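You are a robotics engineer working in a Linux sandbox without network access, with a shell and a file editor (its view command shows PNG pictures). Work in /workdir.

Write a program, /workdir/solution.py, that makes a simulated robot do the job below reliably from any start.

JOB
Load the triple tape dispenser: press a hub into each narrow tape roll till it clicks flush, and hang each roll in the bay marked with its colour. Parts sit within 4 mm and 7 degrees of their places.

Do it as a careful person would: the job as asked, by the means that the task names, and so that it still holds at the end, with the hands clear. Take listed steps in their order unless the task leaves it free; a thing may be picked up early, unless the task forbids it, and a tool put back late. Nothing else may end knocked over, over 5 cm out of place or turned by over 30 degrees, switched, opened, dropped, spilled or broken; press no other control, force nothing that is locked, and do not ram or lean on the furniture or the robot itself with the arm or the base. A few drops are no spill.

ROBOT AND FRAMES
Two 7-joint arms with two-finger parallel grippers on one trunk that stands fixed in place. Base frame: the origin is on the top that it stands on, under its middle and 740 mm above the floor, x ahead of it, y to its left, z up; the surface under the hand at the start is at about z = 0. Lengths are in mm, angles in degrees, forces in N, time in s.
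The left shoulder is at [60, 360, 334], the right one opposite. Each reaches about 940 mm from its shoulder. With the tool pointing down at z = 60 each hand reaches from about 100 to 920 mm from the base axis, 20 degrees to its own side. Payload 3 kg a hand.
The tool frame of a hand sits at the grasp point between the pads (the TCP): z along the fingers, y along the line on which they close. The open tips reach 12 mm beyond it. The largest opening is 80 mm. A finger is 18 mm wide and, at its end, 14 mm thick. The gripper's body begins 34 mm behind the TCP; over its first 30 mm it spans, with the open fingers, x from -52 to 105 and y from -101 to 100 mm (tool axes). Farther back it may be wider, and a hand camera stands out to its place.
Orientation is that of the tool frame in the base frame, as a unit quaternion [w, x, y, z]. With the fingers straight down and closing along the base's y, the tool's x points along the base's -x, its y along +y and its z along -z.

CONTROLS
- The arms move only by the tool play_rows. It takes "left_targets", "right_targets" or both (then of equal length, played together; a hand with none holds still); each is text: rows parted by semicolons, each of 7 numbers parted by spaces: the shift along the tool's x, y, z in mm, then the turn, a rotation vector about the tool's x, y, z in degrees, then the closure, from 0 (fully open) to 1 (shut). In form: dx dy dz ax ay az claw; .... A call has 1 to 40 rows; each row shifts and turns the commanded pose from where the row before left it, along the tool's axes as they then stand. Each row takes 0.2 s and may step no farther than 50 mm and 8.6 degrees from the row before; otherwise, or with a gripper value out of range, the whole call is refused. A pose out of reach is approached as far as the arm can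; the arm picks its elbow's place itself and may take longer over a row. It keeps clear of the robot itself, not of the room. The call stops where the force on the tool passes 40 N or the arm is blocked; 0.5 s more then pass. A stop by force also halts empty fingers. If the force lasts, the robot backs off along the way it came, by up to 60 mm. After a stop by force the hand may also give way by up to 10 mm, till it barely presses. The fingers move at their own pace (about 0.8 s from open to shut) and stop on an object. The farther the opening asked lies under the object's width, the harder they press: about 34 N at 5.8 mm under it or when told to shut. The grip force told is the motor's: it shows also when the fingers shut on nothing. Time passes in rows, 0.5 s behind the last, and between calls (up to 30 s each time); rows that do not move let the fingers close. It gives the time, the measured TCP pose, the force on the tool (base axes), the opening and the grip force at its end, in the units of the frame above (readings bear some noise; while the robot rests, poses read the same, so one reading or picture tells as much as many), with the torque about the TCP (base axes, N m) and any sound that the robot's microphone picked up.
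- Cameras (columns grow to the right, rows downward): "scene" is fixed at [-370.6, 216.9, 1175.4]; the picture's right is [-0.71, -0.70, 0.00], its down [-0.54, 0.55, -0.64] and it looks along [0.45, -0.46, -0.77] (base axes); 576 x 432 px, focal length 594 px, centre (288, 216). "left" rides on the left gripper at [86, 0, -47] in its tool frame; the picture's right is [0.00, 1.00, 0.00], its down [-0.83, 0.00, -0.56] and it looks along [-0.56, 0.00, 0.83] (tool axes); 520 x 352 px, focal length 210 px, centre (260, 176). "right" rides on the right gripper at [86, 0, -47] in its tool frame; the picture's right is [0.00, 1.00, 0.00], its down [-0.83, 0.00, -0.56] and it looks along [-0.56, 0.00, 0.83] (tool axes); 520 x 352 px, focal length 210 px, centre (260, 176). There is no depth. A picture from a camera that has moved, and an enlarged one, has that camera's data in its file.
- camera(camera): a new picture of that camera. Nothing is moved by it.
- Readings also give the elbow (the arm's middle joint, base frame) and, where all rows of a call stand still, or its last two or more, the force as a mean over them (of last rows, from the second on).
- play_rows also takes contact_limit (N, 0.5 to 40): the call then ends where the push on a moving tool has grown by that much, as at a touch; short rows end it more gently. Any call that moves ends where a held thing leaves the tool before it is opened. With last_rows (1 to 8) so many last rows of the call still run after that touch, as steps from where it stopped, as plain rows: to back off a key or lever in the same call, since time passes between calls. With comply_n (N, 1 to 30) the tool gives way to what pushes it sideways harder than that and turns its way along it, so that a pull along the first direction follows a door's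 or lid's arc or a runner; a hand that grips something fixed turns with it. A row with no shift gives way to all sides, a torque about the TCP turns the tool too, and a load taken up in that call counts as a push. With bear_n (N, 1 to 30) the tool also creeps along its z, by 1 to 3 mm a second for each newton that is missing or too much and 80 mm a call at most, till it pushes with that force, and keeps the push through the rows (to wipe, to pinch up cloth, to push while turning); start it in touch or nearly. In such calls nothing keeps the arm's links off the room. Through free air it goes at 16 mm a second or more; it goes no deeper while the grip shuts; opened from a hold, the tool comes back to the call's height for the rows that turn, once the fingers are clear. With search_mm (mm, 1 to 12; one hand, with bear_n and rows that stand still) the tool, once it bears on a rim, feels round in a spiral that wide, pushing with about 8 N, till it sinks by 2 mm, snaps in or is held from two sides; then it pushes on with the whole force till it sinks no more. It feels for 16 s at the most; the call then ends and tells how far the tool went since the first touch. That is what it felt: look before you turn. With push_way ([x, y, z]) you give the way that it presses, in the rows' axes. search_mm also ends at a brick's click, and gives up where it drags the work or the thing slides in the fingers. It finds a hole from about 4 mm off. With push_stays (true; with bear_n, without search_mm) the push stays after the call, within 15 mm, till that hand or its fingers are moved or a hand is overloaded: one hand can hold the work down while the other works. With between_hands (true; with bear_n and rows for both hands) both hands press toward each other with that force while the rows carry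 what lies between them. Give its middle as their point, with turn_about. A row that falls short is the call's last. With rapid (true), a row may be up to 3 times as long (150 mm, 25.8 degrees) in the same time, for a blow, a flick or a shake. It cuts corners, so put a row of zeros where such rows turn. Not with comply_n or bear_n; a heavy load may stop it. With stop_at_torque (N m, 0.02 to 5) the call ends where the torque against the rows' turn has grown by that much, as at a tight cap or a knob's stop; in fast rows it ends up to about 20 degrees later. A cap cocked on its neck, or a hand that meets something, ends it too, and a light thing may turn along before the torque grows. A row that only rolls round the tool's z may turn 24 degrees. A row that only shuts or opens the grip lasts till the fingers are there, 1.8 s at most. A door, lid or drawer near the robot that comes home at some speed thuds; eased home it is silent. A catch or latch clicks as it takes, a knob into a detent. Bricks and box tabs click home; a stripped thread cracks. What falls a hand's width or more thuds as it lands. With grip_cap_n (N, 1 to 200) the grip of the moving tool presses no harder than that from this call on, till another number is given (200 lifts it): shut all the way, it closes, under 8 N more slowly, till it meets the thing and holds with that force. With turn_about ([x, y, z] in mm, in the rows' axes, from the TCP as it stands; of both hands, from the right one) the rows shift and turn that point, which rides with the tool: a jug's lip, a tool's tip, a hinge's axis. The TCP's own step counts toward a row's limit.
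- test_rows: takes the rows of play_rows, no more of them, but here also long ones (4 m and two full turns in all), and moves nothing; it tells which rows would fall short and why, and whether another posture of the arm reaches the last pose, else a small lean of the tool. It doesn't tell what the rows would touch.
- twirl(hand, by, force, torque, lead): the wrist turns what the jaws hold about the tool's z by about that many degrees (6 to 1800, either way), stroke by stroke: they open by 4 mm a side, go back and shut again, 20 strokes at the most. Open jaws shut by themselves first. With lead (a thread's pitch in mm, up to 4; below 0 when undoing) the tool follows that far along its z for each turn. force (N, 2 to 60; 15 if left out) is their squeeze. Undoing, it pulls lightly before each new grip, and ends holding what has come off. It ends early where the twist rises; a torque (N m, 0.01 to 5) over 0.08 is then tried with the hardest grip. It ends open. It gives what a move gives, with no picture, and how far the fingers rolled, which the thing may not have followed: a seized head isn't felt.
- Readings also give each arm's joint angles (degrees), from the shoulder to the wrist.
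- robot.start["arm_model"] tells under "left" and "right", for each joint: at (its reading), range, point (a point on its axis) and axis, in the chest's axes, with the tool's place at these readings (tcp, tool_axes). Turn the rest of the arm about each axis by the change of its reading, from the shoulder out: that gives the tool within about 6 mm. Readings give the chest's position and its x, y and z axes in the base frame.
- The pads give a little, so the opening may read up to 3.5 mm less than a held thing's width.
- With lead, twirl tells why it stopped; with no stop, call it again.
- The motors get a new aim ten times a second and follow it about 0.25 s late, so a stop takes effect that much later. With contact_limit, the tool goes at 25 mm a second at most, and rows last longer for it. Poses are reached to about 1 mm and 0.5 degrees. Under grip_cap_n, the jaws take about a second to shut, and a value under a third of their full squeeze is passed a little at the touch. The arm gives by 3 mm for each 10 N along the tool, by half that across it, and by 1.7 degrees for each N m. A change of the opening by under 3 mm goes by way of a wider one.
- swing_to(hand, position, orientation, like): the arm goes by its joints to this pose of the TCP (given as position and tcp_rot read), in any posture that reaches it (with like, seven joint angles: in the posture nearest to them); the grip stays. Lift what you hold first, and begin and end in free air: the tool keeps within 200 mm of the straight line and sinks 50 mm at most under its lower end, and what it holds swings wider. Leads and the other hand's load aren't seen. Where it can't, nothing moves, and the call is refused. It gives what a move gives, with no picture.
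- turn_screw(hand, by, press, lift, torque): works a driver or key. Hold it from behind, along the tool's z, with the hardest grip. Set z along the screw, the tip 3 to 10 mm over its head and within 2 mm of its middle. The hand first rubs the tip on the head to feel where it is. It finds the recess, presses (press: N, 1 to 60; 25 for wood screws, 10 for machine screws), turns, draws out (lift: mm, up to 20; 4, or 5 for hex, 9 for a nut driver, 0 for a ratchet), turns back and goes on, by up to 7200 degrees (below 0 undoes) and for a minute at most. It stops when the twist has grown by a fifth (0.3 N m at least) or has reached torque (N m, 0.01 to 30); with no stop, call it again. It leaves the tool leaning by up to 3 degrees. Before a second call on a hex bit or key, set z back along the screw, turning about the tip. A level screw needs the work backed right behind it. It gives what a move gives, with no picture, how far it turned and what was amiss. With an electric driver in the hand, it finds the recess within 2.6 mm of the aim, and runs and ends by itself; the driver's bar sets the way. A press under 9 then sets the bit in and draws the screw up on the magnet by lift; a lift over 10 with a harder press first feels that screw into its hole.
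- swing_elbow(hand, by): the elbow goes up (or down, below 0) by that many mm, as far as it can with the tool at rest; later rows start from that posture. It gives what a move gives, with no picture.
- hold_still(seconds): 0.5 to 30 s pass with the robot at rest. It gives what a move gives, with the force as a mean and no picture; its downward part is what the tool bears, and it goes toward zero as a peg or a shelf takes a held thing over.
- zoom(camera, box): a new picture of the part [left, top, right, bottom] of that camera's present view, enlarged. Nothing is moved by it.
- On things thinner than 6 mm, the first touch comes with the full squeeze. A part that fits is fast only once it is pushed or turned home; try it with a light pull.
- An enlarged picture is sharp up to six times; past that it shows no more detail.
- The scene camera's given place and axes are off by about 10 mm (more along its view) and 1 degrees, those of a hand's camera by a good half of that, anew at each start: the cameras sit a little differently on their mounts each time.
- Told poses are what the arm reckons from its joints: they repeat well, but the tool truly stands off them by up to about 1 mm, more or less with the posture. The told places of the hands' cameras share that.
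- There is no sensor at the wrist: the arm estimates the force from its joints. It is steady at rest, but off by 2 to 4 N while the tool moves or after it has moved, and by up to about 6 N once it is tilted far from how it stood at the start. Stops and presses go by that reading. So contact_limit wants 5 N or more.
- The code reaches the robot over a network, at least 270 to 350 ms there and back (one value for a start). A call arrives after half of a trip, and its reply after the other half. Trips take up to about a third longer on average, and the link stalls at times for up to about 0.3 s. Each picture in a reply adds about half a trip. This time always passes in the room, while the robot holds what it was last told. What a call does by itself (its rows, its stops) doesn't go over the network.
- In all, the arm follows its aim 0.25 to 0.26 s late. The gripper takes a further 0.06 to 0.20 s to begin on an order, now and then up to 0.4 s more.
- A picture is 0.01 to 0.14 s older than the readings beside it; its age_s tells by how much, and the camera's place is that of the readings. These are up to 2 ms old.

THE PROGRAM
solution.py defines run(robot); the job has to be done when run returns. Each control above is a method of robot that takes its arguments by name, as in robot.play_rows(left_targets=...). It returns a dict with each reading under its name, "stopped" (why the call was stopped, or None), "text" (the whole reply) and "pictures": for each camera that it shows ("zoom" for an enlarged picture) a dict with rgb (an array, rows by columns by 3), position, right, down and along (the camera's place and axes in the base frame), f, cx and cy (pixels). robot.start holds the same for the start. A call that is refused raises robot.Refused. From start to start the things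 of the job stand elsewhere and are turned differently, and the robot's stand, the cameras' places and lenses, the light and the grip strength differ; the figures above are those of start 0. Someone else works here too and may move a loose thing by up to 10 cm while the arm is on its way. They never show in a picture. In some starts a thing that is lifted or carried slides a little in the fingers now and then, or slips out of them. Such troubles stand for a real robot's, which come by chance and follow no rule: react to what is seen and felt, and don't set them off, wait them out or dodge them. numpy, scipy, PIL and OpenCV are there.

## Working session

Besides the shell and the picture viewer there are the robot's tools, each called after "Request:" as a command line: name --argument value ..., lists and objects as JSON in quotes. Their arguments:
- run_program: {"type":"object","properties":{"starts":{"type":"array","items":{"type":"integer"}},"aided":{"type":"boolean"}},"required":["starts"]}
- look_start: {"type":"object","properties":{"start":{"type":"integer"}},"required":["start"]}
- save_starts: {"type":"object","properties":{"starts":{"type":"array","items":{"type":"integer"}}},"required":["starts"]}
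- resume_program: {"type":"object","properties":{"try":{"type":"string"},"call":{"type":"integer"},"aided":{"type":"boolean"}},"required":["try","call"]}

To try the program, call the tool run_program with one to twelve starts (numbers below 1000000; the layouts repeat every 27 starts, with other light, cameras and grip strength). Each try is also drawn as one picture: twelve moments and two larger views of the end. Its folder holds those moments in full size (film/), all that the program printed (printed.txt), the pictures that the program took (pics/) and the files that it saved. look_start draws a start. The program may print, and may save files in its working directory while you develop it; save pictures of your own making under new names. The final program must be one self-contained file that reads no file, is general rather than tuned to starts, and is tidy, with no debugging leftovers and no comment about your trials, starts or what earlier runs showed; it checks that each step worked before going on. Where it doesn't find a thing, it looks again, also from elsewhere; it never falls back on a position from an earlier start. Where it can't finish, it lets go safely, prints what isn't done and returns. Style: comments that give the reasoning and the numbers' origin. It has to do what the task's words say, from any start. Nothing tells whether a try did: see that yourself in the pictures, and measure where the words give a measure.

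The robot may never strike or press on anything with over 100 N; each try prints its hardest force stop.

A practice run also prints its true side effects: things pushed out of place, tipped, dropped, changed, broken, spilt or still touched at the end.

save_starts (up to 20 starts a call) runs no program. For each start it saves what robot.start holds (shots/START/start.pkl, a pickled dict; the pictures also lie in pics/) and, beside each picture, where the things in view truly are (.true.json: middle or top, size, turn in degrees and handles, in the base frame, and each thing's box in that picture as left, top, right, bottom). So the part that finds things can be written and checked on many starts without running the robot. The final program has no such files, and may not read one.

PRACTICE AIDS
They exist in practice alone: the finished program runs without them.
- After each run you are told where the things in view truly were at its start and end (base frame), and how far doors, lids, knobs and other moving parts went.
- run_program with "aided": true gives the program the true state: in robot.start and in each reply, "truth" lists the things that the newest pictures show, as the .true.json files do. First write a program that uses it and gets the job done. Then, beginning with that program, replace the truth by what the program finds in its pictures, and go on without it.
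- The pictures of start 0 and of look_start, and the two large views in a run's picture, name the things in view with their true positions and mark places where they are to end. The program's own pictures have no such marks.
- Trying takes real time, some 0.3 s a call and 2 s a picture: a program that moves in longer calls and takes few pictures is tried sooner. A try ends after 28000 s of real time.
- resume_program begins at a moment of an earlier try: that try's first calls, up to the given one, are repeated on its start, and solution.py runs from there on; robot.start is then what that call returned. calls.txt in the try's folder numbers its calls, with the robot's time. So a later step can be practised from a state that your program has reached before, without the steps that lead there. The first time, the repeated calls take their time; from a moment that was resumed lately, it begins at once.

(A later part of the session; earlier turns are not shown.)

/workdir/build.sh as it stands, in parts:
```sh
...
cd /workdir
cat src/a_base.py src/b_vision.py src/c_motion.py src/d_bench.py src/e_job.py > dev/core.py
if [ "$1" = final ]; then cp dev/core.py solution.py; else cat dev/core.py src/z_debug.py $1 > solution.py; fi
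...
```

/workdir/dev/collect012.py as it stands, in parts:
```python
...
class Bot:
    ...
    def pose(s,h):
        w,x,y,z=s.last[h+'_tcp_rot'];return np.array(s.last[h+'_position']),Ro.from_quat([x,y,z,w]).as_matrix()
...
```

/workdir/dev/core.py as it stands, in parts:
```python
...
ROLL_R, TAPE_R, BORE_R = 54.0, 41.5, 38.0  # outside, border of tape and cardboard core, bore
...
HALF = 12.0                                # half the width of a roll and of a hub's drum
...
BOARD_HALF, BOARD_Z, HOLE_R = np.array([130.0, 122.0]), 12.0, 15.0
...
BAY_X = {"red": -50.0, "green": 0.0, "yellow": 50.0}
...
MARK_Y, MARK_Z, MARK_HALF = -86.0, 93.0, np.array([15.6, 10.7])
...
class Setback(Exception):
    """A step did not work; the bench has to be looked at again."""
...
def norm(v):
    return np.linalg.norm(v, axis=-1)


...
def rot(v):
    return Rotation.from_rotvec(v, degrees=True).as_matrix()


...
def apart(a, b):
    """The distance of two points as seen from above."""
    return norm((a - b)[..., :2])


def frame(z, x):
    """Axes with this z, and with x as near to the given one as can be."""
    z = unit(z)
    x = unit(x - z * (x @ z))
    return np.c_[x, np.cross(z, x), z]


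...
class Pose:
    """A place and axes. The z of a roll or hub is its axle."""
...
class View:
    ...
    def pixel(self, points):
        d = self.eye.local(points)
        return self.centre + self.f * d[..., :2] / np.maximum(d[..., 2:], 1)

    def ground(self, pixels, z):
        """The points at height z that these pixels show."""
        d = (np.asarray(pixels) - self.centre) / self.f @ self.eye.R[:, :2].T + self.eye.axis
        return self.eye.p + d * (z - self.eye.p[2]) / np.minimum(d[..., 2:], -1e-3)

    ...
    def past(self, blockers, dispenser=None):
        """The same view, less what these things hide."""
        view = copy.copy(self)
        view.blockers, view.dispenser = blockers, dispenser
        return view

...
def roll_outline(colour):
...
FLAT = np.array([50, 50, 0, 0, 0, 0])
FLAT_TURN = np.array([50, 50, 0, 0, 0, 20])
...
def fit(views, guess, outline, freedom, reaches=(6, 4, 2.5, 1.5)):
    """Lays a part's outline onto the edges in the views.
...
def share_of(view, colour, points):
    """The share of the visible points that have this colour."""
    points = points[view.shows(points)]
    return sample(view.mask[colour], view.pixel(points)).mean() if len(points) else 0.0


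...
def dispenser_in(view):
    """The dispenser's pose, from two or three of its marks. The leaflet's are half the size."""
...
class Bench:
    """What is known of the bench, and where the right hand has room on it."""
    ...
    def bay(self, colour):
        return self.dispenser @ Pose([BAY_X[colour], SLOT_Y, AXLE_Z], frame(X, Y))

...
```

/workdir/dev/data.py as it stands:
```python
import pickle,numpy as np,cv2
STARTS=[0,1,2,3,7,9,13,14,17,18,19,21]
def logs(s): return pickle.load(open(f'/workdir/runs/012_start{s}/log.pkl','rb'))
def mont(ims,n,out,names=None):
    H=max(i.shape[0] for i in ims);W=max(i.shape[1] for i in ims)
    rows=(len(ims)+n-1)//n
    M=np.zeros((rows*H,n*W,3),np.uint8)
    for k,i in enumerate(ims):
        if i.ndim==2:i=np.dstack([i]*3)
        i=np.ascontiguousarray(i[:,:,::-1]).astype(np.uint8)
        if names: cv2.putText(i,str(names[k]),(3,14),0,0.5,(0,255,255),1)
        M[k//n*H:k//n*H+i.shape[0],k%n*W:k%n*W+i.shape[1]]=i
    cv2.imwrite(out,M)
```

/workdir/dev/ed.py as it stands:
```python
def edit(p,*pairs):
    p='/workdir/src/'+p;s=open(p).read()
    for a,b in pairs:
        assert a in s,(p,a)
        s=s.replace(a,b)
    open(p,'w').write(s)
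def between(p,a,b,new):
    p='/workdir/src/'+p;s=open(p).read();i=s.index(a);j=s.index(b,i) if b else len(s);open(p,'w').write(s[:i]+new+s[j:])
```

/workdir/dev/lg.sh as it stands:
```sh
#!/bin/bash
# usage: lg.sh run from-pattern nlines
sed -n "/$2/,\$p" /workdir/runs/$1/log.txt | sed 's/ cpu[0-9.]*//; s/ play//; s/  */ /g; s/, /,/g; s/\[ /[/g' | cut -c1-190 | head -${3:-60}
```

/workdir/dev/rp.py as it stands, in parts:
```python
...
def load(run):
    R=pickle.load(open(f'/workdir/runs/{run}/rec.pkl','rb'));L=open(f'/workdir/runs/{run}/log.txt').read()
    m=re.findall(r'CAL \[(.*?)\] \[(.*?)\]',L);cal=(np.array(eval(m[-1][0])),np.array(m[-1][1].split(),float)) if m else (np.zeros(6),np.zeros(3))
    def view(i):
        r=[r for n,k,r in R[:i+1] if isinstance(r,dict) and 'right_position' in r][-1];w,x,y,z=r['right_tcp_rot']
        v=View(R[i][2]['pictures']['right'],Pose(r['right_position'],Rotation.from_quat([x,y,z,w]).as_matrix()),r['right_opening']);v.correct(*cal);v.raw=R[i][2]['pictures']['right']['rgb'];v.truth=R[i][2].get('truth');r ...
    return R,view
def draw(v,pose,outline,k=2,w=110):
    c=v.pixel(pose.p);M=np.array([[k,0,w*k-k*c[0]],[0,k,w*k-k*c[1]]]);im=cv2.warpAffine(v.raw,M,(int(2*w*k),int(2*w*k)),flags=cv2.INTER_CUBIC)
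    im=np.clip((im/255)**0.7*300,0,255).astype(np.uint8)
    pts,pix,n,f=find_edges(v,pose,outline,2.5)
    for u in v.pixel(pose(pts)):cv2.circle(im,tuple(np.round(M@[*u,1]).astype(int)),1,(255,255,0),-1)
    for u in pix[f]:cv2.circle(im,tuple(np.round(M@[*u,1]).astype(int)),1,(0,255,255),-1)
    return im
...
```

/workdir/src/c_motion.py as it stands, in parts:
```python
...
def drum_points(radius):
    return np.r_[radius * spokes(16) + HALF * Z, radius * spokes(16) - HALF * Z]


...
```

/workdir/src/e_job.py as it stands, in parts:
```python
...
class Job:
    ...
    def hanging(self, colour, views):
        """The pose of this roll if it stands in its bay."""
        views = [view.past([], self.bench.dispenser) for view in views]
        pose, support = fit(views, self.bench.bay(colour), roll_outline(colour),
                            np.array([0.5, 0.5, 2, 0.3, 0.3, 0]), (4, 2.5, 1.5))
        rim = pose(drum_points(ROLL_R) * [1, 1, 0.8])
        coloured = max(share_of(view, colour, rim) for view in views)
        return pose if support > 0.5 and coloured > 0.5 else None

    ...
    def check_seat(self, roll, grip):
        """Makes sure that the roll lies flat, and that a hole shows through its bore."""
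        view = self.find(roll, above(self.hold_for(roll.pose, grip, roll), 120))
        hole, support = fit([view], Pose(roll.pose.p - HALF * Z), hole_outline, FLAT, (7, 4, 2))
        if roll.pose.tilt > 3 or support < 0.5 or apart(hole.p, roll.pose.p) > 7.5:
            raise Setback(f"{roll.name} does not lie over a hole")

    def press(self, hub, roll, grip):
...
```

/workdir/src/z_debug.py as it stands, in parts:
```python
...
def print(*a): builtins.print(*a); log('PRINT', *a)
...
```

```bash
cd /workdir && dev/lg.sh 022_start41 '^   200 ' 50; python dev/rp.py 022_start41 214
```

```text
 200 go r t421.8 [424.4,-348.9,168.1] F [0,-2,0] op 49.9 q [-24,-15,29,162,14,32,-8] 
 201 camera
 fit grasp 2 outline [P[423.9 -348.7 64. ]t89.2,0.89]
 fit grasp 2 outline [P[423.4 -349.8 66. ]t90.0,0.86]
 fit grasp 1 outline [P[423.7 -349.8 65.5]t89.9,0.85]
 202 feel r t425.8 [423.1,-350.5,116.0] F [0,-1,2] op 49.9 q [-28,-4,31,163,5,20,-1] 
 203 jaws r t427.3 [423.2,-350.5,116.2] F [0,0,2] op 24.0 q [-28,-4,31,163,5,20,-1] 
< grasp red[423.4 -349.8 66. ]t90.0 = None grip P[-0.2 1. 50.2]t89.7
 204 go r t428.9 [422.8,-350.4,167.2] F [1,-1,0] op 24.0 q [-24,-15,28,162,13,32,-7] 
> hang red[423.4 -349.8 66. ]t90.0
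 205 go r t430.9 [422.8,-291.7,261.3] F [2,0,0] op 24.0 q [-19,-30,30,156,18,52,-3] 
 206 travel swin r t432.8 [423.0,-291.7,260.8] F [0,-1,0] op 24.0 q [10,-26,0,157,0,49,11] 
 207 go r t435.5 [304.6,-44.4,269.2] F [0,-3,-2] op 24.0 q [27,-23,26,150,12,52,46] 
 208 camera
 TRUE narrow red tape roll [306.0,-44.0,219.0] -3.0 90
 TRUE tape hub [306.0,-44.0,219.0] -3.0 90
 209 go r t437.4 [341.2,-8.4,230.3] F [-1,-1,-1] op 24.0 q [23,-9,28,144,6,44,50] 
 210 camera
 TRUE narrow red tape roll [342.0,-8.0,180.0] -3.0 90
 TRUE tape hub [342.0,-8.0,180.0] -3.0 90
> check_grip V
 fit check_grip 1 outline [P[342. -8.1 180. ]t89.7,0.81]
< check_grip = None grip P[-1. 1.3 50.4]t89.2
 211 feel r t443.8 [341.3,-8.5,120.3] F [0,0,2] op 24.0 q [23,8,27,146,-9,27,62] ["stopped in row 23 (right hand): the force on the tool changed by as much as was asked; the commanded pose n
 212 jaws r t445.3 [340.1,-8.4,120.1] F [2,0,1] op 30.8 q [23,8,28,146,-9,27,62] 
 213 go r t446.8 [340.6,-8.0,170.0] F [1,-1,0] op 30.8 q [22,0,30,146,0,35,56] 
 214 camera
 TRUE narrow red tape roll [341.0,-9.0,70.0] -4.0 90
 TRUE tape hub [341.0,-9.0,70.0] -4.0 90
 fit hanging 1 outline [P[340.2 -8.2 70.7]t89.8,0.48]
PRINT Setback: the red roll does not hang in its bay
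> let_go
 215 g hold r t449.5 [340.9,-8.0,169.8] F [0,-1,0] op 30.8 q [22,0,30,146,0,35,56] 
 216 jaws r t450.9 [340.9,-8.0,169.7] F [0,-1,1] op 38.9 q [22,0,30,146,0,35,56] 
< let_go = None grip None
> survey [] 30
 217 go r t453.5 [366.9,-28.5,320.9] F [0,-1,1] op 38.9 q [21,3,26,114,-1,93,1] 
 218 jaws r t455.1 [367.0,-28.4,320.5] F [0,-1,0] op 79.9 q [21,3,26,114,-1,93,1] 
 219 camera
 220 go r t459.0 [359.6,-296.1,319.9] F [0,0,0] op 79.9 q [4,-22,7,141,2,91,-2] 
 221 camera
 222 go r t463.4 [368.3,34.3,320.0] F [2,-1,0] op 79.9 q [26,13,28,103,-5,96,4] 
 223 camera
> gather {}
 fit hanging 3 outline [P[340.1 -9.6 69.5]t89.5,0.88]
< gather = [the green roll] grip None
 224 go r t468.7 [292.3,149.6,320.4] F [0,-1,2] op 79.9 q [30,9,28,111,26,72,62] 
 225 camera
> gather {}
 fit hanging 4 outline [P[340.2 -9.5 69.4]t89.6,0.90]
```

View /tmp/a.png

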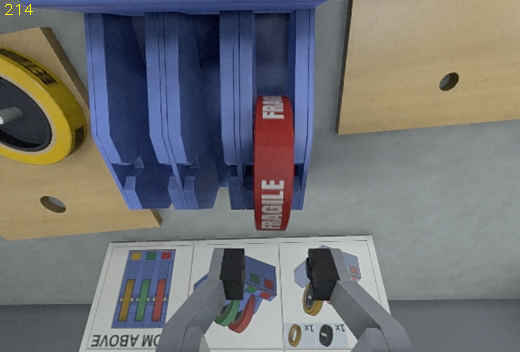

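```bash
cd /workdir && grep -h "fit hanging 1" runs/02[012]*/log.txt | sed 's/.*,//; s/]//' | sort | tr '\n' ' '; python - <<'E'
import sys;sys.path.insert(0,'dev')
from rp import *
R,view=load('022_start41');v=view(214)
p=Pose([340.2,-8.2,70.7],frame(rot(-4*Z)@Y,Z))
mont([draw(v,p,roll_outline('red'),4,90)],1,'/tmp/a.png',[214])
E
dev/lg.sh 022_start45 '^   188 ' 90
```

```text
0.48 0.62 0.68 0.69 0.70 0.71 0.71 0.71 0.71 0.72 0.73 0.73 0.73 0.73 0.73 0.73 0.74 0.75 0.75 0.75 0.75 0.77 0.77 0.77 0.77 0.77 0.79 0.79 0.79 0.79 0.80 0.80 0.80 0.82 0.82 0.83 0.83 0.83 0.83 0.85 0.86 0.86 0.86 0.88 0.88 0.88 0.88 0.89 0.89 0.90 0.91 0.92 0.93 0.93 0.94 0.94 0.94 0.94 0.94 0.94 0.95 0.97 0.97 1.00  188 go r t416.1 [282.3,-324.7,159.3] F [-2,1,-1] op 9.0 q [23,-17,-11,164,-8,66,-5] 
PRINT DROP the green roll [286.1 -322.5 139.6] 12
 189 jaws r t417.4 [283.1,-325.0,159.9] F [0,0,1] op 23.9 q [23,-17,-11,164,-8,66,-5] ['heard: thud']
 190 jaws r t418.8 [283.0,-325.0,159.8] F [-1,1,1] op 0.0 q [23,-17,-11,164,-8,66,-5] 
PRINT Setback: practice drop
> let_go
 191 g hold r t420.6 [283.0,-325.0,159.8] F [-1,1,2] op 0.0 q [23,-17,-11,164,-8,66,-5] 
 192 jaws r t421.9 [283.0,-325.0,159.8] F [-1,0,1] op 8.1 q [23,-17,-11,164,-8,66,-5] 
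< let_go = None grip None
> survey [] 0
 193 go r t426.4 [171.9,32.6,319.6] F [1,1,2] op 8.1 q [51,-4,23,123,1,91,-1] 
 194 jaws r t428.2 [172.2,32.1,319.3] F [1,1,2] op 80.0 q [51,-5,23,123,1,91,-1] 
 195 camera
 TRUE narrow green tape roll [302.0,-315.0,33.0] -30.0 0
 TRUE tape hub [302.0,-315.0,33.0] 72.0 0
 196 go r t432.2 [331.1,-236.4,319.6] F [0,2,0] op 80.0 q [28,-24,-4,142,-1,91,1] 
 197 camera
 198 go r t436.6 [339.7,94.5,320.0] F [1,0,2] op 80.0 q [45,18,15,94,-4,98,3] 
 199 camera
> gather {}
 fit hanging 3 outline [P[175.6 -17.8 69.3]t89.7,0.81]
< gather = [the green roll] grip None
 200 go r t441.7 [251.8,165.2,319.9] F [-1,0,2] op 80.0 q [48,8,14,111,28,73,61] 
 201 camera
> gather {}
 fit hanging 4 outline [P[175.6 -17.7 69.4]t89.5,0.82]
> search the green roll [V,V,V,V]
 fit search 2 outline [P[302.6 -315. 31.5]t1.1,0.98]
 fit search 2 outline [P[302.5 -314.6 33. ]t0.0,0.95]
 fit search 3 outline [P[339.3 -295.1 6.2]t54.0,0.06]
 fit search 2 outline [P[545.8 -12.5 59. ]t74.3,0.18]
< search the green roll = P[302.5 -314.6 33. ]t0.0 grip None
< gather = [] grip None
< survey = None grip None
 BENCH [red[175.6 -17.7 69.4]t89.5,green[302.5 -314.6 33. ]t0.0,yellow[271.8 -189.3 21. ]t0.0,hub[160.7 195.7 21.3]t14.7] P[207.5 35.1 0. ]t0.0 P[326.3 -261.4 0. ]t0.0 {'red','green'}
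> press hub[160.7 195.7 21.3]t14.7 yellow[271.8 -189.3 21. ]t0.0 P[-6.4 0. 17.7]t20.0
> grasp hub[160.7 195.7 21.3]t14.7 P[-6.4 0. 17.7]t20.0
 202 jaws r t447.2 [252.0,165.2,320.1] F [-1,0,2] op 27.6 q [48,8,14,111,28,73,60] 
 203 go r t453.8 [199.5,164.9,329.4] F [3,0,1] op 27.6 q [55,13,28,102,-20,88,-46] 
 204 travel swin r t455.5 [199.3,165.0,329.1] F [2,0,1] op 27.6 q [75,12,6,102,-15,87,-50] 
 205 go r t461.7 [144.2,158.5,167.3] F [1,1,1] op 27.6 q [86,8,-7,146,-20,4,-195] 
 206 camera
 fit find 1 hub_outline [P[160. 195. 22.6]t15.3,0.93]
PRINT Setback: there is no room for the hand with a hub
> let_go
 207 g hold r t464.2 [144.3,158.5,167.3] F [2,0,1] op 27.6 q [85,8,-7,146,-19,4,-195] 
 208 jaws r t465.5 [144.3,158.5,167.2] F [1,0,2] op 35.6 q [85,8,-7,146,-19,4,-195] 
< let_go = None grip None
> survey [] 30
 209 go r t472.8 [202.7,62.6,320.4] F [1,0,1] op 35.6 q [85,2,-14,115,0,93,0] 
 210 jaws r t474.4 [202.8,62.6,320.5] F [1,0,2] op 80.0 q [85,2,-14,115,0,93,0] 
 211 camera
 212 go r t478.2 [346.4,-150.4,320.5] F [0,3,1] op 80.0 q [68,-16,-30,133,-5,91,6] 
 213 travel swin r t480.2 [346.0,-149.9,320.9] F [1,2,0] op 80.0 q [35,-14,1,133,0,90,0] 
 214 go r t481.4 [360.0,-205.6,319.7] F [1,3,1] op 80.0 q [30,-16,-3,136,0,91,1] 
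 215 camera
 216 go r t485.8 [361.8,112.8,319.8] F [-2,0,0] op 80.0 q [39,8,10,110,28,74,61] 
 217 camera
> gather {}
 fit hanging 3 outline [P[175.8 -17.8 69.8]t89.6,0.78]
< gather = [] grip None
< survey = None grip None
 BENCH [red[175.8 -17.8 69.8]t89.6,green[302.6 -314.4 33. ]t0.0,yellow[271.9 -189.5 21. ]t0.0,hub[160.9 195.6 20.7]t14.7] P[208.2 34.7 0. ]t0.0 P[326.7 -262.3 0. ]t0.0 {'red','green'}
> press hub[160.9 195.6 20.7]t14.7 yellow[271.9 -189.5 21. ]t0.0 P[-6.4 0. 17.7]t20.0
> grasp hub[160.9 195.6 20.7]t14.7 P[-6.4 0. 17.7]t20.0
 218 jaws r t490.4 [361.7,112.4,319.5] F [-2,0,-1] op 28.1 q [39,8,10,111,28,73,60] 
 219 go r t496.0 [247.6,147.1,239.1] F [1,0,2] op 28.1 q [49,16,28,113,-26,73,-53] 
 220 travel swin r t497.8 [247.6,147.2,239.0] F [3,1,3] op 28.1 q [73,14,3,113,-20,71,-58] 
 221 go r t502.7 [145.5,158.4,166.3] F [1,-1,0] op 28.1 q [62,9,13,144,-38,5,-180] 
 222 camera
 fit find 1 hub_outline [P[160. 194.8 23. ]t15.4,0.99]
PRINT Setback: there is no room for the hand with a hub
> let_go
 223 g hold r t505.1 [145.2,158.4,166.5] F [2,0,0] op 28.1 q [62,9,13,144,-38,5,-180] 
 224 jaws r t506.4 [145.3,158.4,166.5] F [2,0,1] op 36.1 q [62,9,13,144,-38,5,-180] 
< let_go = None grip None
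> survey [] -20
 225 go r t509.0 [144.7,158.0,230.9] F [0,0,0] op 36.1 q [56,-2,24,146,-11,13,-202] 
 226 go r t510.1 [144.4,159.6,265.6] F [0,0,-1] op 36.1 q [58,-6,23,145,-4,18,-208] 
 227 go r t511.1 [145.5,157.4,296.8] F [1,-1,0] op 36.1 q [63,-10,18,143,-1,23,-210] 
 228 go r t512.2 [145.7,158.6,330.2] F [1,-1,1] op 36.1 q [72,-13,9,141,-3,29,-209] 
 229 go r t513.2 [145.1,158.9,330.4] F [0,0,1] op 36.1 q [82,-10,-1,135,-4,40,-208] 
 230 go r t514.3 [145.0,158.3,329.1] F [0,1,0] op 36.1 q [99,-8,-18,130,-4,50,-209] 
 231 go r t515.5 [145.5,158.7,330.3] F [1,1,2] op 36.1 q [131,-5,-50,123,-4,61,-208] 
 232 go r t516.6 [146.3,152.4,330.3] F [0,1,1] op 36.1 q [130,-7,-48,124,-6,60,-201] 
 233 go r t517.7 [146.0,145.3,329.8] F [2,1,0] op 36.1 q [129,-8,-47,126,-7,60,-193] 
 234 travel swin r t520.1 [146.3,145.3,329.7] F [1,1,2] op 36.1 q [79,-6,1,126,0,60,-199] 
 235 go r t528.0 [152.8,12.5,319.6] F [0,1,2] op 36.1 q [49,-9,26,128,3,91,-3] 
 236 jaws r t529.5 [152.8,12.5,319.7] F [0,2,2] op 80.0 q [49,-9,26,128,3,91,-3] 
 237 camera
```

View /tmp/a.png

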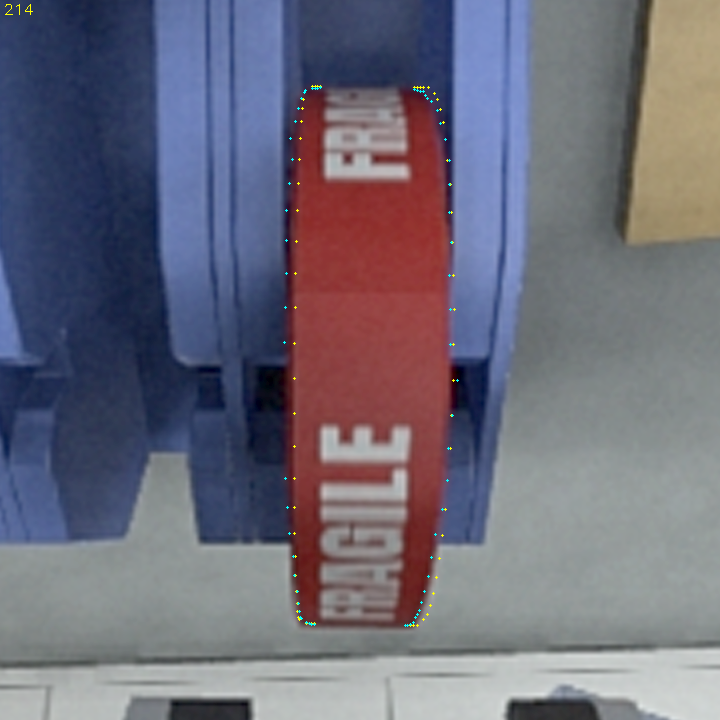

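```bash
cd /workdir && grep -n "BENCH\|check_seat\|PRINT\|^> p\|TRUE narrow yellow" runs/022_start47/log.txt | sed 's/  */ /g' | cut -c1-330 | head -40; python dev/rp.py 022_start47 116 160
```

```text
10: TRUE narrow yellow tape roll [149.0, -131.0, 21.0] -65.0 9
40: BENCH [red[ 363.8 -187.3 24. ]t0.0,green[ 246. -366.4 19.1]t8.0,yellow[ 148.9 -130.6 20.4]t9.9,hub[294.5 206.5 24. ]t0.0,hub[393.1 249.5 24. ]t0.0,hub[306.1 315.7 21. ]t0.0] P[327.1 49.1 0. ]t0.0 P[ 303.4 -196.1 0. ]t0.0 set()
54:> put P[ 233.5 -135.4 24. ]t0.0
59: TRUE narrow yellow tape roll [234.0, -136.0, 75.0] -136.0 1
70: TRUE narrow yellow tape roll [233.0, -136.0, 24.0] -136.0 0
80:> put P[ 253.3 -274. 24. ]t0.0
91:> press hub[393.1 249.5 24. ]t0.0 red[ 363.8 -187.3 24. ]t0.0 P[ 0. 0. 17.5]t0.0
113: fit check_seat 1 hole_outline [P[ 364.2 -188.1 12. ]t0.0,0.97]
125:> push_home red[ 364.5 -187.7 24. ]t0.0
132:> press hub[294.5 206.5 24. ]t0.0 green[ 253.6 -274.7 23.7]t0.0 P[-9.7 0. 16.9]t30.0
149:PRINT DROP a hub [332.5 102.5 144. ] 0
152:PRINT Setback: practice drop
173: BENCH [red[ 364.2 -187.9 24. ]t0.0,green[ 253.2 -275.6 21. ]t0.0,yellow[ 232.1 -136.3 21. ]t0.0,hub[292.5 106.8 80.2]t26.5,hub[306.8 316.3 21. ]t0.0] P[326.8 50.4 0. ]t0.0 P[ 303.4 -195.6 0. ]t0.0 {'red'}
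174:> press hub[292.5 106.8 80.2]t26.5 green[ 253.2 -275.6 21. ]t0.0 P[-9.7 0. 16.9]t30.0
193: fit check_seat 1 hole_outline [P[ 253.7 -273.9 12. ]t0.0,1.00]
205:> push_home green[ 253.4 -274.5 24. ]t0.0
212:> press hub[306.8 316.3 21. ]t0.0 yellow[ 232.1 -136.3 21. ]t0.0 P[-3.2 0. 17.9]t10.0
233: fit check_seat 1 hole_outline [P[ 233.9 -135.6 11.5]t0.0,1.00]
234:PRINT Setback: the yellow roll does not lie over a hole
258: BENCH [red[ 364.1 -187.5 24. ]t0.0,green[ 253.6 -273.9 24. ]t0.0,yellow[ 232.1 -135.4 24. ]t0.0,hub[305.1 315.5 21. ]t0.0] P[326.8 50.3 -0. ]t0.0 P[ 303.3 -195.7 0. ]t0.0 {'red', 'green'}
259:> press hub[305.1 315.5 21. ]t0.0 yellow[ 232.1 -135.4 24. ]t0.0 P[-3.2 0. 17.9]t10.0
276:PRINT Setback: the right hand did not get there (stopped in row 8 (right hand): the held thing left the tool; the commanded pose is now the measured one)
297: BENCH [red[ 364.2 -187.7 24. ]t0.0,green[ 253.6 -273.7 24. ]t0.0,yellow[ 232.1 -135.6 24. ]t0.0,hub[305.4 317.9 21. ]t0.0] P[326.7 50.2 0. ]t0.0 P[ 303.3 -195.7 0. ]t0.0 {'red', 'green'}
298:> press hub[305.4 317.9 21. ]t0.0 yellow[ 232.1 -135.6 24. ]t0.0 P[-3.2 0. 17.9]t10.0
318: fit check_seat 1 hole_outline [P[ 234. -135.8 11.2]t0.0,1.00]
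319:PRINT Setback: the yellow roll does not lie over a hole
342: BENCH [red[ 364.4 -187.5 24. ]t0.0,green[ 253.7 -275. 21. ]t0.0,yellow[ 232.1 -136.3 21. ]t0.0,hub[305.9 318.3 21. ]t0.0] P[327. 50.4 0. ]t0.0 P[ 303.7 -195.3 0. ]t0.0 {'red', 'green'}
343:> press hub[305.9 318.3 21. ]t0.0 yellow[ 232.1 -136.3 21. ]t0.0 P[-3.2 0. 17.9]t10.0
364: fit check_seat 1 hole_outline [P[ 234. -136.3 12. ]t0.0,1.00]
376:> push_home yellow[ 232.2 -135.6 24. ]t0.0
386: TRUE narrow yellow tape roll [232.0, -136.0, 24.0] -135.0 0
399:> put P[ 336.8 -160. 66. ]t90.0
401:PRINT DROP the red roll [ 369.3 -169.9 80. ] 34
404:PRINT Setback: practice drop
428: BENCH [red[ 370.3 -151.3 33. ]t0.0,green[ 253.6 -274.3 24. ]t0.0,yellow[ 231.3 -135.9 24. ]t0.0] P[326.9 49.2 -0. ]t0.0 P[ 303.2 -195.9 0. ]t0.0 {'red', 'green', 'yellow'}
444:> put P[ 336.3 -160.4 66. ]t90.0
446:PRINT DROP the red roll [ 342.9 -168. 111. ] 90
449:PRINT Setback: practice drop
476: BENCH [red[ 339.4 -153.8 33. ]t0.0,green[ 253.7 -273.9 24. ]t0.0,yellow[ 231. -135.5 24. ]t0.0] P[326.9 50.4 0. ]t0.0 P[ 303.3 -195.8 0. ]t0.0 {'red', 'green', 'yellow'}
492:> put P[ 336.5 -160.4 66. ]t90.0
```

View /tmp/a.png

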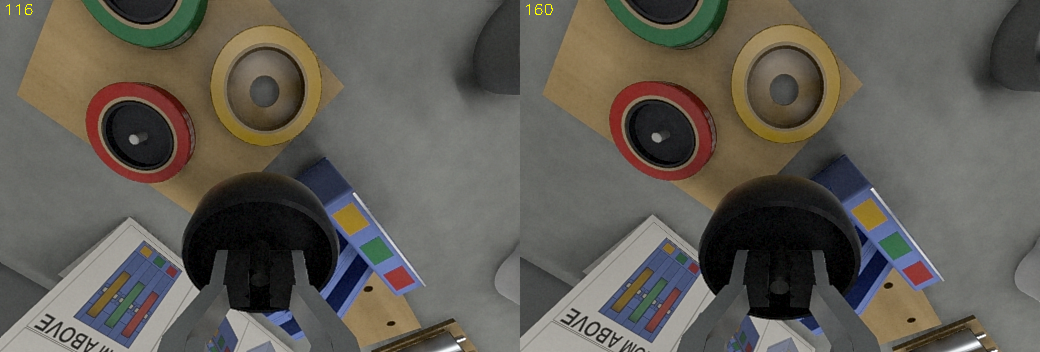

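```bash
cd /workdir && sed -n '230,233p;315,318p' runs/022_start47/log.txt | cut -c1-200; python - <<'E'
import sys;sys.path.insert(0,'dev')
from rp import *
R,view=load('022_start50')
last={}
for i,(n,k,r) in enumerate(R):
    if isinstance(r,dict):
        for t in r.get('truth') or []:
            if 'leaflet' in t['name']:
                key=(t['name'],round(t['centre'][1]/40))
                v=(t['centre'],t['yaw'],t['tilt'])
                if last.get(key)!=v: print(i,n,t['name'],v);last[key]=v
E
grep -n "BENCH\|PRINT" runs/022_start50/log.txt | sed 's/  */ /g' | cut -c1-330
```

```text
   116 camera
      TRUE tape hub [281.0, -86.0, 170.0] 62.0 0
      fit find 1 outline [P[ 232.5 -135.8   23.5]t4.9,0.88]
      fit check_seat 1 hole_outline [P[ 233.9 -135.6   11.5]t0.0,1.00]
   160 camera
      TRUE tape hub [281.0, -85.0, 179.0] 61.0 0
      fit find 1 outline [P[ 232.4 -135.8   23.2]t4.5,0.94]
      fit check_seat 1 hole_outline [P[ 234.  -135.8   11.2]t0.0,1.00]
0 start tape loading leaflet ([546.0, -262.0, 133.0], -85.0, 0)
184 play_rows tape loading leaflet ([548.0, -261.0, 133.0], -85.0, 0)
40: BENCH [red[ 347.4 -647.5 24. ]t0.0,green[ 158.1 -725.5 21.2]t10.7,yellow[ 122.2 -529.5 23.2]t12.9,hub[ 313. -126. 24.]t0.0,hub[217.9 -73.7 24. ]t0.0,hub[ 219.9 -181.9 24. ]t0.0] P[ 296.5 -351.5 -0. ]t0.0 P[ 245.7 -586.8 0. ]t0.0 set()
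177:PRINT DROP a hub [ 375.9 -532.2 172.2] 0
180:PRINT Setback: practice drop
197: BENCH [red[ 307.2 -592.4 24. ]t0.0,green[ 181.4 -653.7 24. ]t0.0,yellow[ 189.5 -513.2 24. ]t0.0,hub[ 386.3 -532.7 21.3]t14.6,hub[ 220. -181.4 24. ]t0.0] P[ 296.6 -351.8 0. ]t0.0 P[ 245.5 -586.6 0. ]t0.0 {'red'}
299:PRINT DROP the red roll [ 331.4 -607.8 76.4] 21
302:PRINT Setback: practice drop
321: BENCH [red[ 357.5 -608.6 31.8]t23.2,green[ 181.3 -654.3 24. ]t0.0,yellow[ 189.8 -514.6 24. ]t0.0] P[ 296.7 -351.5 -0. ]t0.0 P[ 245.8 -586.5 0. ]t0.0 {'red', 'green', 'yellow'}
368:PRINT DROP the red roll [ 368.5 -406.6 213.8] 90
371:PRINT Setback: practice drop
391: BENCH [red[ 449.6 -334.3 46. ]t42.4,green[ 181.3 -654.3 24. ]t0.0,yellow[ 189.8 -514.6 24. ]t0.0] P[ 296.8 -351.4 0. ]t0.0 P[ 245.9 -586.6 0. ]t0.0 {'red', 'green', 'yellow'}
611: BENCH [red[ 332.4 -301.5 71.1]t89.9,green[ 331.3 -352.1 69.7]t90.0,yellow[ 330.9 -401.7 69.5]t89.9] P[ 296.7 -351.6 -0. ]t0.0 P[ 245.6 -586.6 0. ]t0.0 {'red', 'green', 'yellow'}
```

```bash
cd /workdir && cp -r src src_v3 && cd dev && python - <<'E'
from ed import *
edit('e_job.py',
('''        hole, support = fit([view], Pose(roll.pose.p - HALF * Z), hole_outline, FLAT, (7, 4, 2))
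        if roll.pose.tilt > 3 or support < 0.5 or apart(hole.p, roll.pose.p) > 7.5:
            raise Setback(f"{roll.name} does not lie over a hole")
''','''        # One view from above tells little of the tilt, so ask whether a flat roll fits it.
        level = Pose(view.ground(view.pixel(roll.pose.p), BOARD_Z + HALF))
        roll.pose, flat = fit([view], level, roll.outline, FLAT, (3, 2, 1.5))
        hole, support = fit([view], roll.pose + -HALF * Z, hole_outline, FLAT, (7, 4, 2))
        if min(flat, support) < 0.55 or apart(hole.p, roll.pose.p) > 7.5:
            raise Setback(f"{roll.name} does not lie over a hole")
'''),
('return pose if support > 0.5 and coloured > 0.5 else None','return pose if support > 0.4 and coloured > 0.5 else None'))
E
cd /workdir; python - <<'E'
import glob,json,collections
c=collections.Counter()
for f in glob.glob('shots/*/pics/*scene*.true.json')+glob.glob('shots/*/*scene*.true.json'):
    d=json.load(open(f));d=d if isinstance(d,list) else d.get('things',d)
    for t in d:c[t['name']]+=1
print(c)
E
grep -h "fit hanging" runs/02[012]*/log.txt | awk -F, '{print $NF}' | sort | head -8 | tr '\n' ' '; cat dev/plans.sh; ls dev
```

```text
Counter({'tape hub': 81, 'steel roller': 41, 'triple tape dispenser': 27, 'narrow red tape roll': 27, 'narrow green tape roll': 27, 'narrow yellow tape roll': 26, 'tape loading leaflet': 26, 'hub board': 23, 'tape roll board': 22, 'roller board': 18, 'thumb nut': 13, 'rubber roller': 11, 'roller track leaflet': 1})
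0.40] 0.42] 0.43] 0.43] 0.43] 0.46] 0.46] 0.47] export OMP_NUM_THREADS=1 OPENBLAS_NUM_THREADS=1; cd /workdir
timeout 560 python dev/t_plan.py $(seq 0 2 26) > /tmp/p0.txt 2>&1 &
timeout 560 python dev/t_plan.py $(seq 1 2 26) > /tmp/p1.txt 2>&1; wait; cat /tmp/p0.txt /tmp/p1.txt | sort -n | sed 's/ [cps][rgyh][0-9]*\b\( \|$\)/\1/g; s/ [cps][rgyh][0-9]*\( \|$\)/\1/g; s/ h[rgy][01]*\b//g'
a.png
b.png
cal.pkl
collect012.py
core.py
data.py
drop.py
ed.py
geo.py
ik.pkl
ikdata.py
ikfit.py
kin.py
lg.sh
lib0.py
m0.png
m1.png
m2.png
mont.py
ob.pkl
p0.py
plans.sh
rp.py
stands.py
sum.py
survey.py
t.py
t_ba.py
t_bias.py
t_det.py
t_edge.py
t_hub.py
t_marks.py
t_moved.py
t_orth.py
t_plan.py
t_up.py
t_yel.py
truth.py
up.pkl
```

View /workdir/start0/pics/000_scene.png

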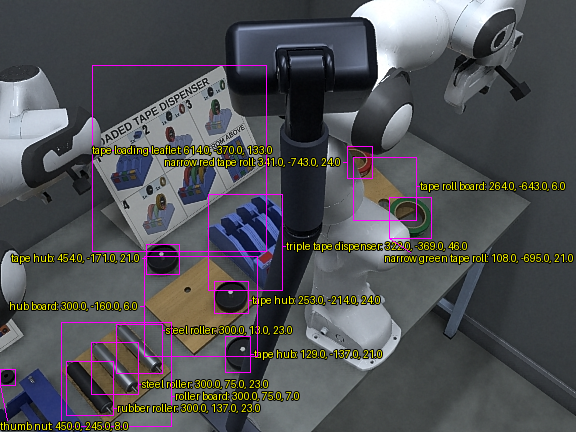

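```bash
cd /workdir && diff -r src src_v3; grep "fit hanging" runs/02[012]*/log.txt | grep -E ",0\.[45][0-9]\]" | sed 's/  */ /g'; python - <<'E'
import sys,glob;sys.path.insert(0,'dev')
from rp import *
# the colour share in empty and filled bays, over all recorded survey views of run 022
rows=[]
for d in sorted(glob.glob('runs/022_*')):
    R,view=load(d.split('/')[-1])
    for i,(n,k,r) in enumerate(R):
        if n!='camera' or i<60: continue
        T={t['name']:t for t in r.get('truth') or []}
        if 'triple tape dispenser' not in T or r['pictures']['right']['position'][2]<380: continue
        v=view(i);t=T['triple tape dispenser'];b=Bench();b.dispenser=dispenser_in(v)
        if not b.dispenser: continue
        mark=b.dispenser([0,MARK_Y,MARK_Z]);b.dispenser=fit([v],b.dispenser+(v.ground(v.pixel(mark),MARK_Z)-mark),marks_outline,FLAT_TURN,(3,1.5))[0]
        for c in BAY_X:
            w=v.past([],b.dispenser)
            pose,s=fit([w],b.bay(c),roll_outline(c),np.array([0.5,0.5,2,0.3,0.3,0]),(4,2.5,1.5))
            col=share_of(w,c,pose(drum_points(ROLL_R)*[1,1,0.8]))
            tt=T.get(f'narrow {c} tape roll');true=bool(tt) and norm(np.array(tt['centre'])-b.bay(c).p)<8
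            rows.append((true,s,col,d[-7:],i,c))
for true in (False,True):
    a=np.array([r[1:3] for r in rows if r[0]==true]);print(true,len(a),'support',np.percentile(a[:,0],[0,5,50,95,100]).round(2).tolist(),'colour',np.percentile(a[:,1],[0,5,50,95,100]).round(2).tolist())
print([r for r in rows if not r[0] and r[1]>0.35 and r[2]>0.3])
E
```

```text
diff -r src/e_job.py src_v3/e_job.py
173c173
<         return pose if support > 0.4 and coloured > 0.5 else None
---
>         return pose if support > 0.5 and coloured > 0.5 else None
307,311c307,308
<         # One view from above tells little of the tilt, so ask whether a flat roll fits it.
<         level = Pose(view.ground(view.pixel(roll.pose.p), BOARD_Z + HALF))
<         roll.pose, flat = fit([view], level, roll.outline, FLAT, (3, 2, 1.5))
<         hole, support = fit([view], roll.pose + -HALF * Z, hole_outline, FLAT, (7, 4, 2))
<         if min(flat, support) < 0.55 or apart(hole.p, roll.pose.p) > 7.5:
---
>         hole, support = fit([view], Pose(roll.pose.p - HALF * Z), hole_outline, FLAT, (7, 4, 2))
>         if roll.pose.tilt > 3 or support < 0.5 or apart(hole.p, roll.pose.p) > 7.5:
runs/020_start0/log.txt: fit hanging 2 outline [P[ 426.2 -408.3 70.8]t89.7,0.57]
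runs/021_start29/log.txt: fit hanging 2 outline [P[302. -31.8 61.5]t82.4,0.47]
runs/021_start29/log.txt: fit hanging 2 outline [P[307.7 -29.9 62.7]t82.6,0.43]
runs/021_start29/log.txt: fit hanging 3 outline [P[308.6 -30. 63. ]t82.3,0.43]
runs/021_start29/log.txt: fit hanging 2 outline [P[304.4 -30.2 62.4]t84.7,0.47]
runs/021_start29/log.txt: fit hanging 3 outline [P[304.5 -30.2 62.1]t84.8,0.42]
runs/021_start30/log.txt: fit hanging 2 outline [P[163.7 26.7 70.4]t89.9,0.56]
runs/021_start30/log.txt: fit hanging 3 outline [P[163.6 26.9 70.3]t89.9,0.56]
runs/021_start30/log.txt: fit hanging 2 outline [P[161.3 26.5 68.9]t88.2,0.55]
runs/021_start30/log.txt: fit hanging 3 outline [P[163. 28.5 68.9]t85.9,0.49]
runs/021_start30/log.txt: fit hanging 4 outline [P[162.9 26. 68.2]t88.9,0.55]
runs/021_start30/log.txt: fit hanging 3 outline [P[163.7 27.2 70.9]t88.6,0.58]
runs/021_start30/log.txt: fit hanging 2 outline [P[163.8 26.2 70.9]t89.4,0.56]
runs/021_start30/log.txt: fit hanging 3 outline [P[163.5 26.8 70.6]t90.0,0.56]
runs/021_start31/log.txt: fit hanging 2 outline [P[ 360.9 -350.8 72.3]t88.2,0.54]
runs/021_start31/log.txt: fit hanging 2 outline [P[ 359.4 -401.8 68.6]t90.0,0.56]
runs/021_start33/log.txt: fit hanging 2 outline [P[344.6 36.7 65.3]t87.8,0.43]
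runs/021_start33/log.txt: fit hanging 2 outline [P[353.3 -13.2 69.9]t84.0,0.58]
runs/021_start33/log.txt: fit hanging 3 outline [P[346.3 -14.9 70.2]t84.0,0.48]
runs/021_start33/log.txt: fit hanging 2 outline [P[345.3 -15.6 70.4]t81.6,0.55]
runs/021_start33/log.txt: fit hanging 3 outline [P[345.2 -15.7 70.3]t81.4,0.51]
runs/021_start35/log.txt: fit hanging 2 outline [P[306.8 90.5 91.9]t87.1,0.46]
runs/022_start41/log.txt: fit hanging 1 outline [P[340.2 -8.2 70.7]t89.8,0.48]
runs/022_start47/log.txt: fit hanging 3 outline [P[362.6 -0.5 69.6]t89.9,0.54]
runs/022_start47/log.txt: fit hanging 3 outline [P[362.7 1.4 69.9]t89.9,0.53]
runs/022_start47/log.txt: fit hanging 4 outline [P[363.1 1.5 70.2]t89.9,0.46]
runs/022_start47/log.txt: fit hanging 3 outline [P[362.1 -0.7 69.3]t89.9,0.49]
runs/022_start47/log.txt: fit hanging 4 outline [P[362.3 -0.6 69.4]t90.0,0.40]
False 313 support [0.0, 0.0, 0.0, 0.53, 0.82] colour [-0.0, 0.0, 0.0, 0.0, 0.11]
True 113 support [0.0, 0.0, 0.86, 1.0, 1.0] colour [0.0, 0.64, 0.83, 0.99, 1.02]
[]
```

```bash
cd /workdir && grep -n -B12 "t90.0,0.40" runs/022_start47/log.txt | grep -v TRUE | sed 's/  */ /g' | cut -c1-200; grep -n -A12 "t90.0,0.40" runs/022_start47/log.txt | grep -v TRUE | sed 's/  */ /g' | cut -c1-250; grep -B40 "t90.0,0.40" runs/022_start47/log.txt | grep camera
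```

```text
710- 357 go play r t754.8 cpu0.7 [319.7, 90.3, 317.8] F [-1, -3, 1] op 79.7 q [34, 17, 29, 98, -6, 97, 5] 
711- 358 camera
712-> gather {}
713- fit hanging 3 outline [P[360.3 99. 68.4]t89.7,0.86]
714- fit hanging 3 outline [P[361.2 50. 69.2]t89.6,0.86]
715- fit hanging 3 outline [P[362.1 -0.7 69.3]t89.9,0.49]
716-< gather = [the yellow roll] grip None
717- 359 go play r t759.9 cpu1.4 [240.5, 170.8, 320.6] F [0, 0, 1] op 79.7 q [37, 9, 27, 111, 26, 73, 62] 
718- 360 camera
719-> gather {}
720- fit hanging 4 outline [P[360.5 99.3 68.2]t89.9,0.88]
721- fit hanging 4 outline [P[361.6 50.3 68.4]t89.6,0.78]
722: fit hanging 4 outline [P[362.3 -0.6 69.4]t90.0,0.40]
722: fit hanging 4 outline [P[362.3 -0.6 69.4]t90.0,0.40]
723-> search the yellow roll [V,V,V,V]
724- fit search 3 outline [P[ 304.8 -147.2 78.5]t78.5,0.13]
725- fit search 3 outline [P[ 338.4 -165. 66.5]t77.6,0.29]
726- fit search 3 outline [P[ 332.9 -159.7 65. ]t89.8,0.81]
727- fit search 3 outline [P[ 332.9 -159.1 66. ]t90.0,0.80]
728-< search the yellow roll = P[ 332.9 -159.1 66. ]t90.0 grip None
729-< gather = [] grip None
730-< survey = None grip None
731- BENCH [red[360.5 99.3 68.2]t89.9,green[361.6 50.3 68.4]t89.6,yellow[ 332.9 -159.1 66. ]t90.0] P[327. 50.4 -0. ]t0.0 P[ 303.3 -195.7 0. ]t0.0 {'red', 'green', 'yellow'}
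732-> grasp yellow[ 332.9 -159.1 66. ]t90.0 P[ 0. 0. 51.3]t90.0
733- 361 jaws play r t764.7 cpu3.0 [240.7, 170.6, 320.8] F [1, 1, 2] op 49.6 q [36, 9, 27, 111, 26, 72, 63] 
734- 362 go play r t768.3 cpu0.2 [365.4, -147.9, 251.1] F [-1, -1, 2] op 49.6 q [26, -25, 9, 157, 5, 48, -16] 
   345 camera
   354 camera
   356 camera
   358 camera
   360 camera
```

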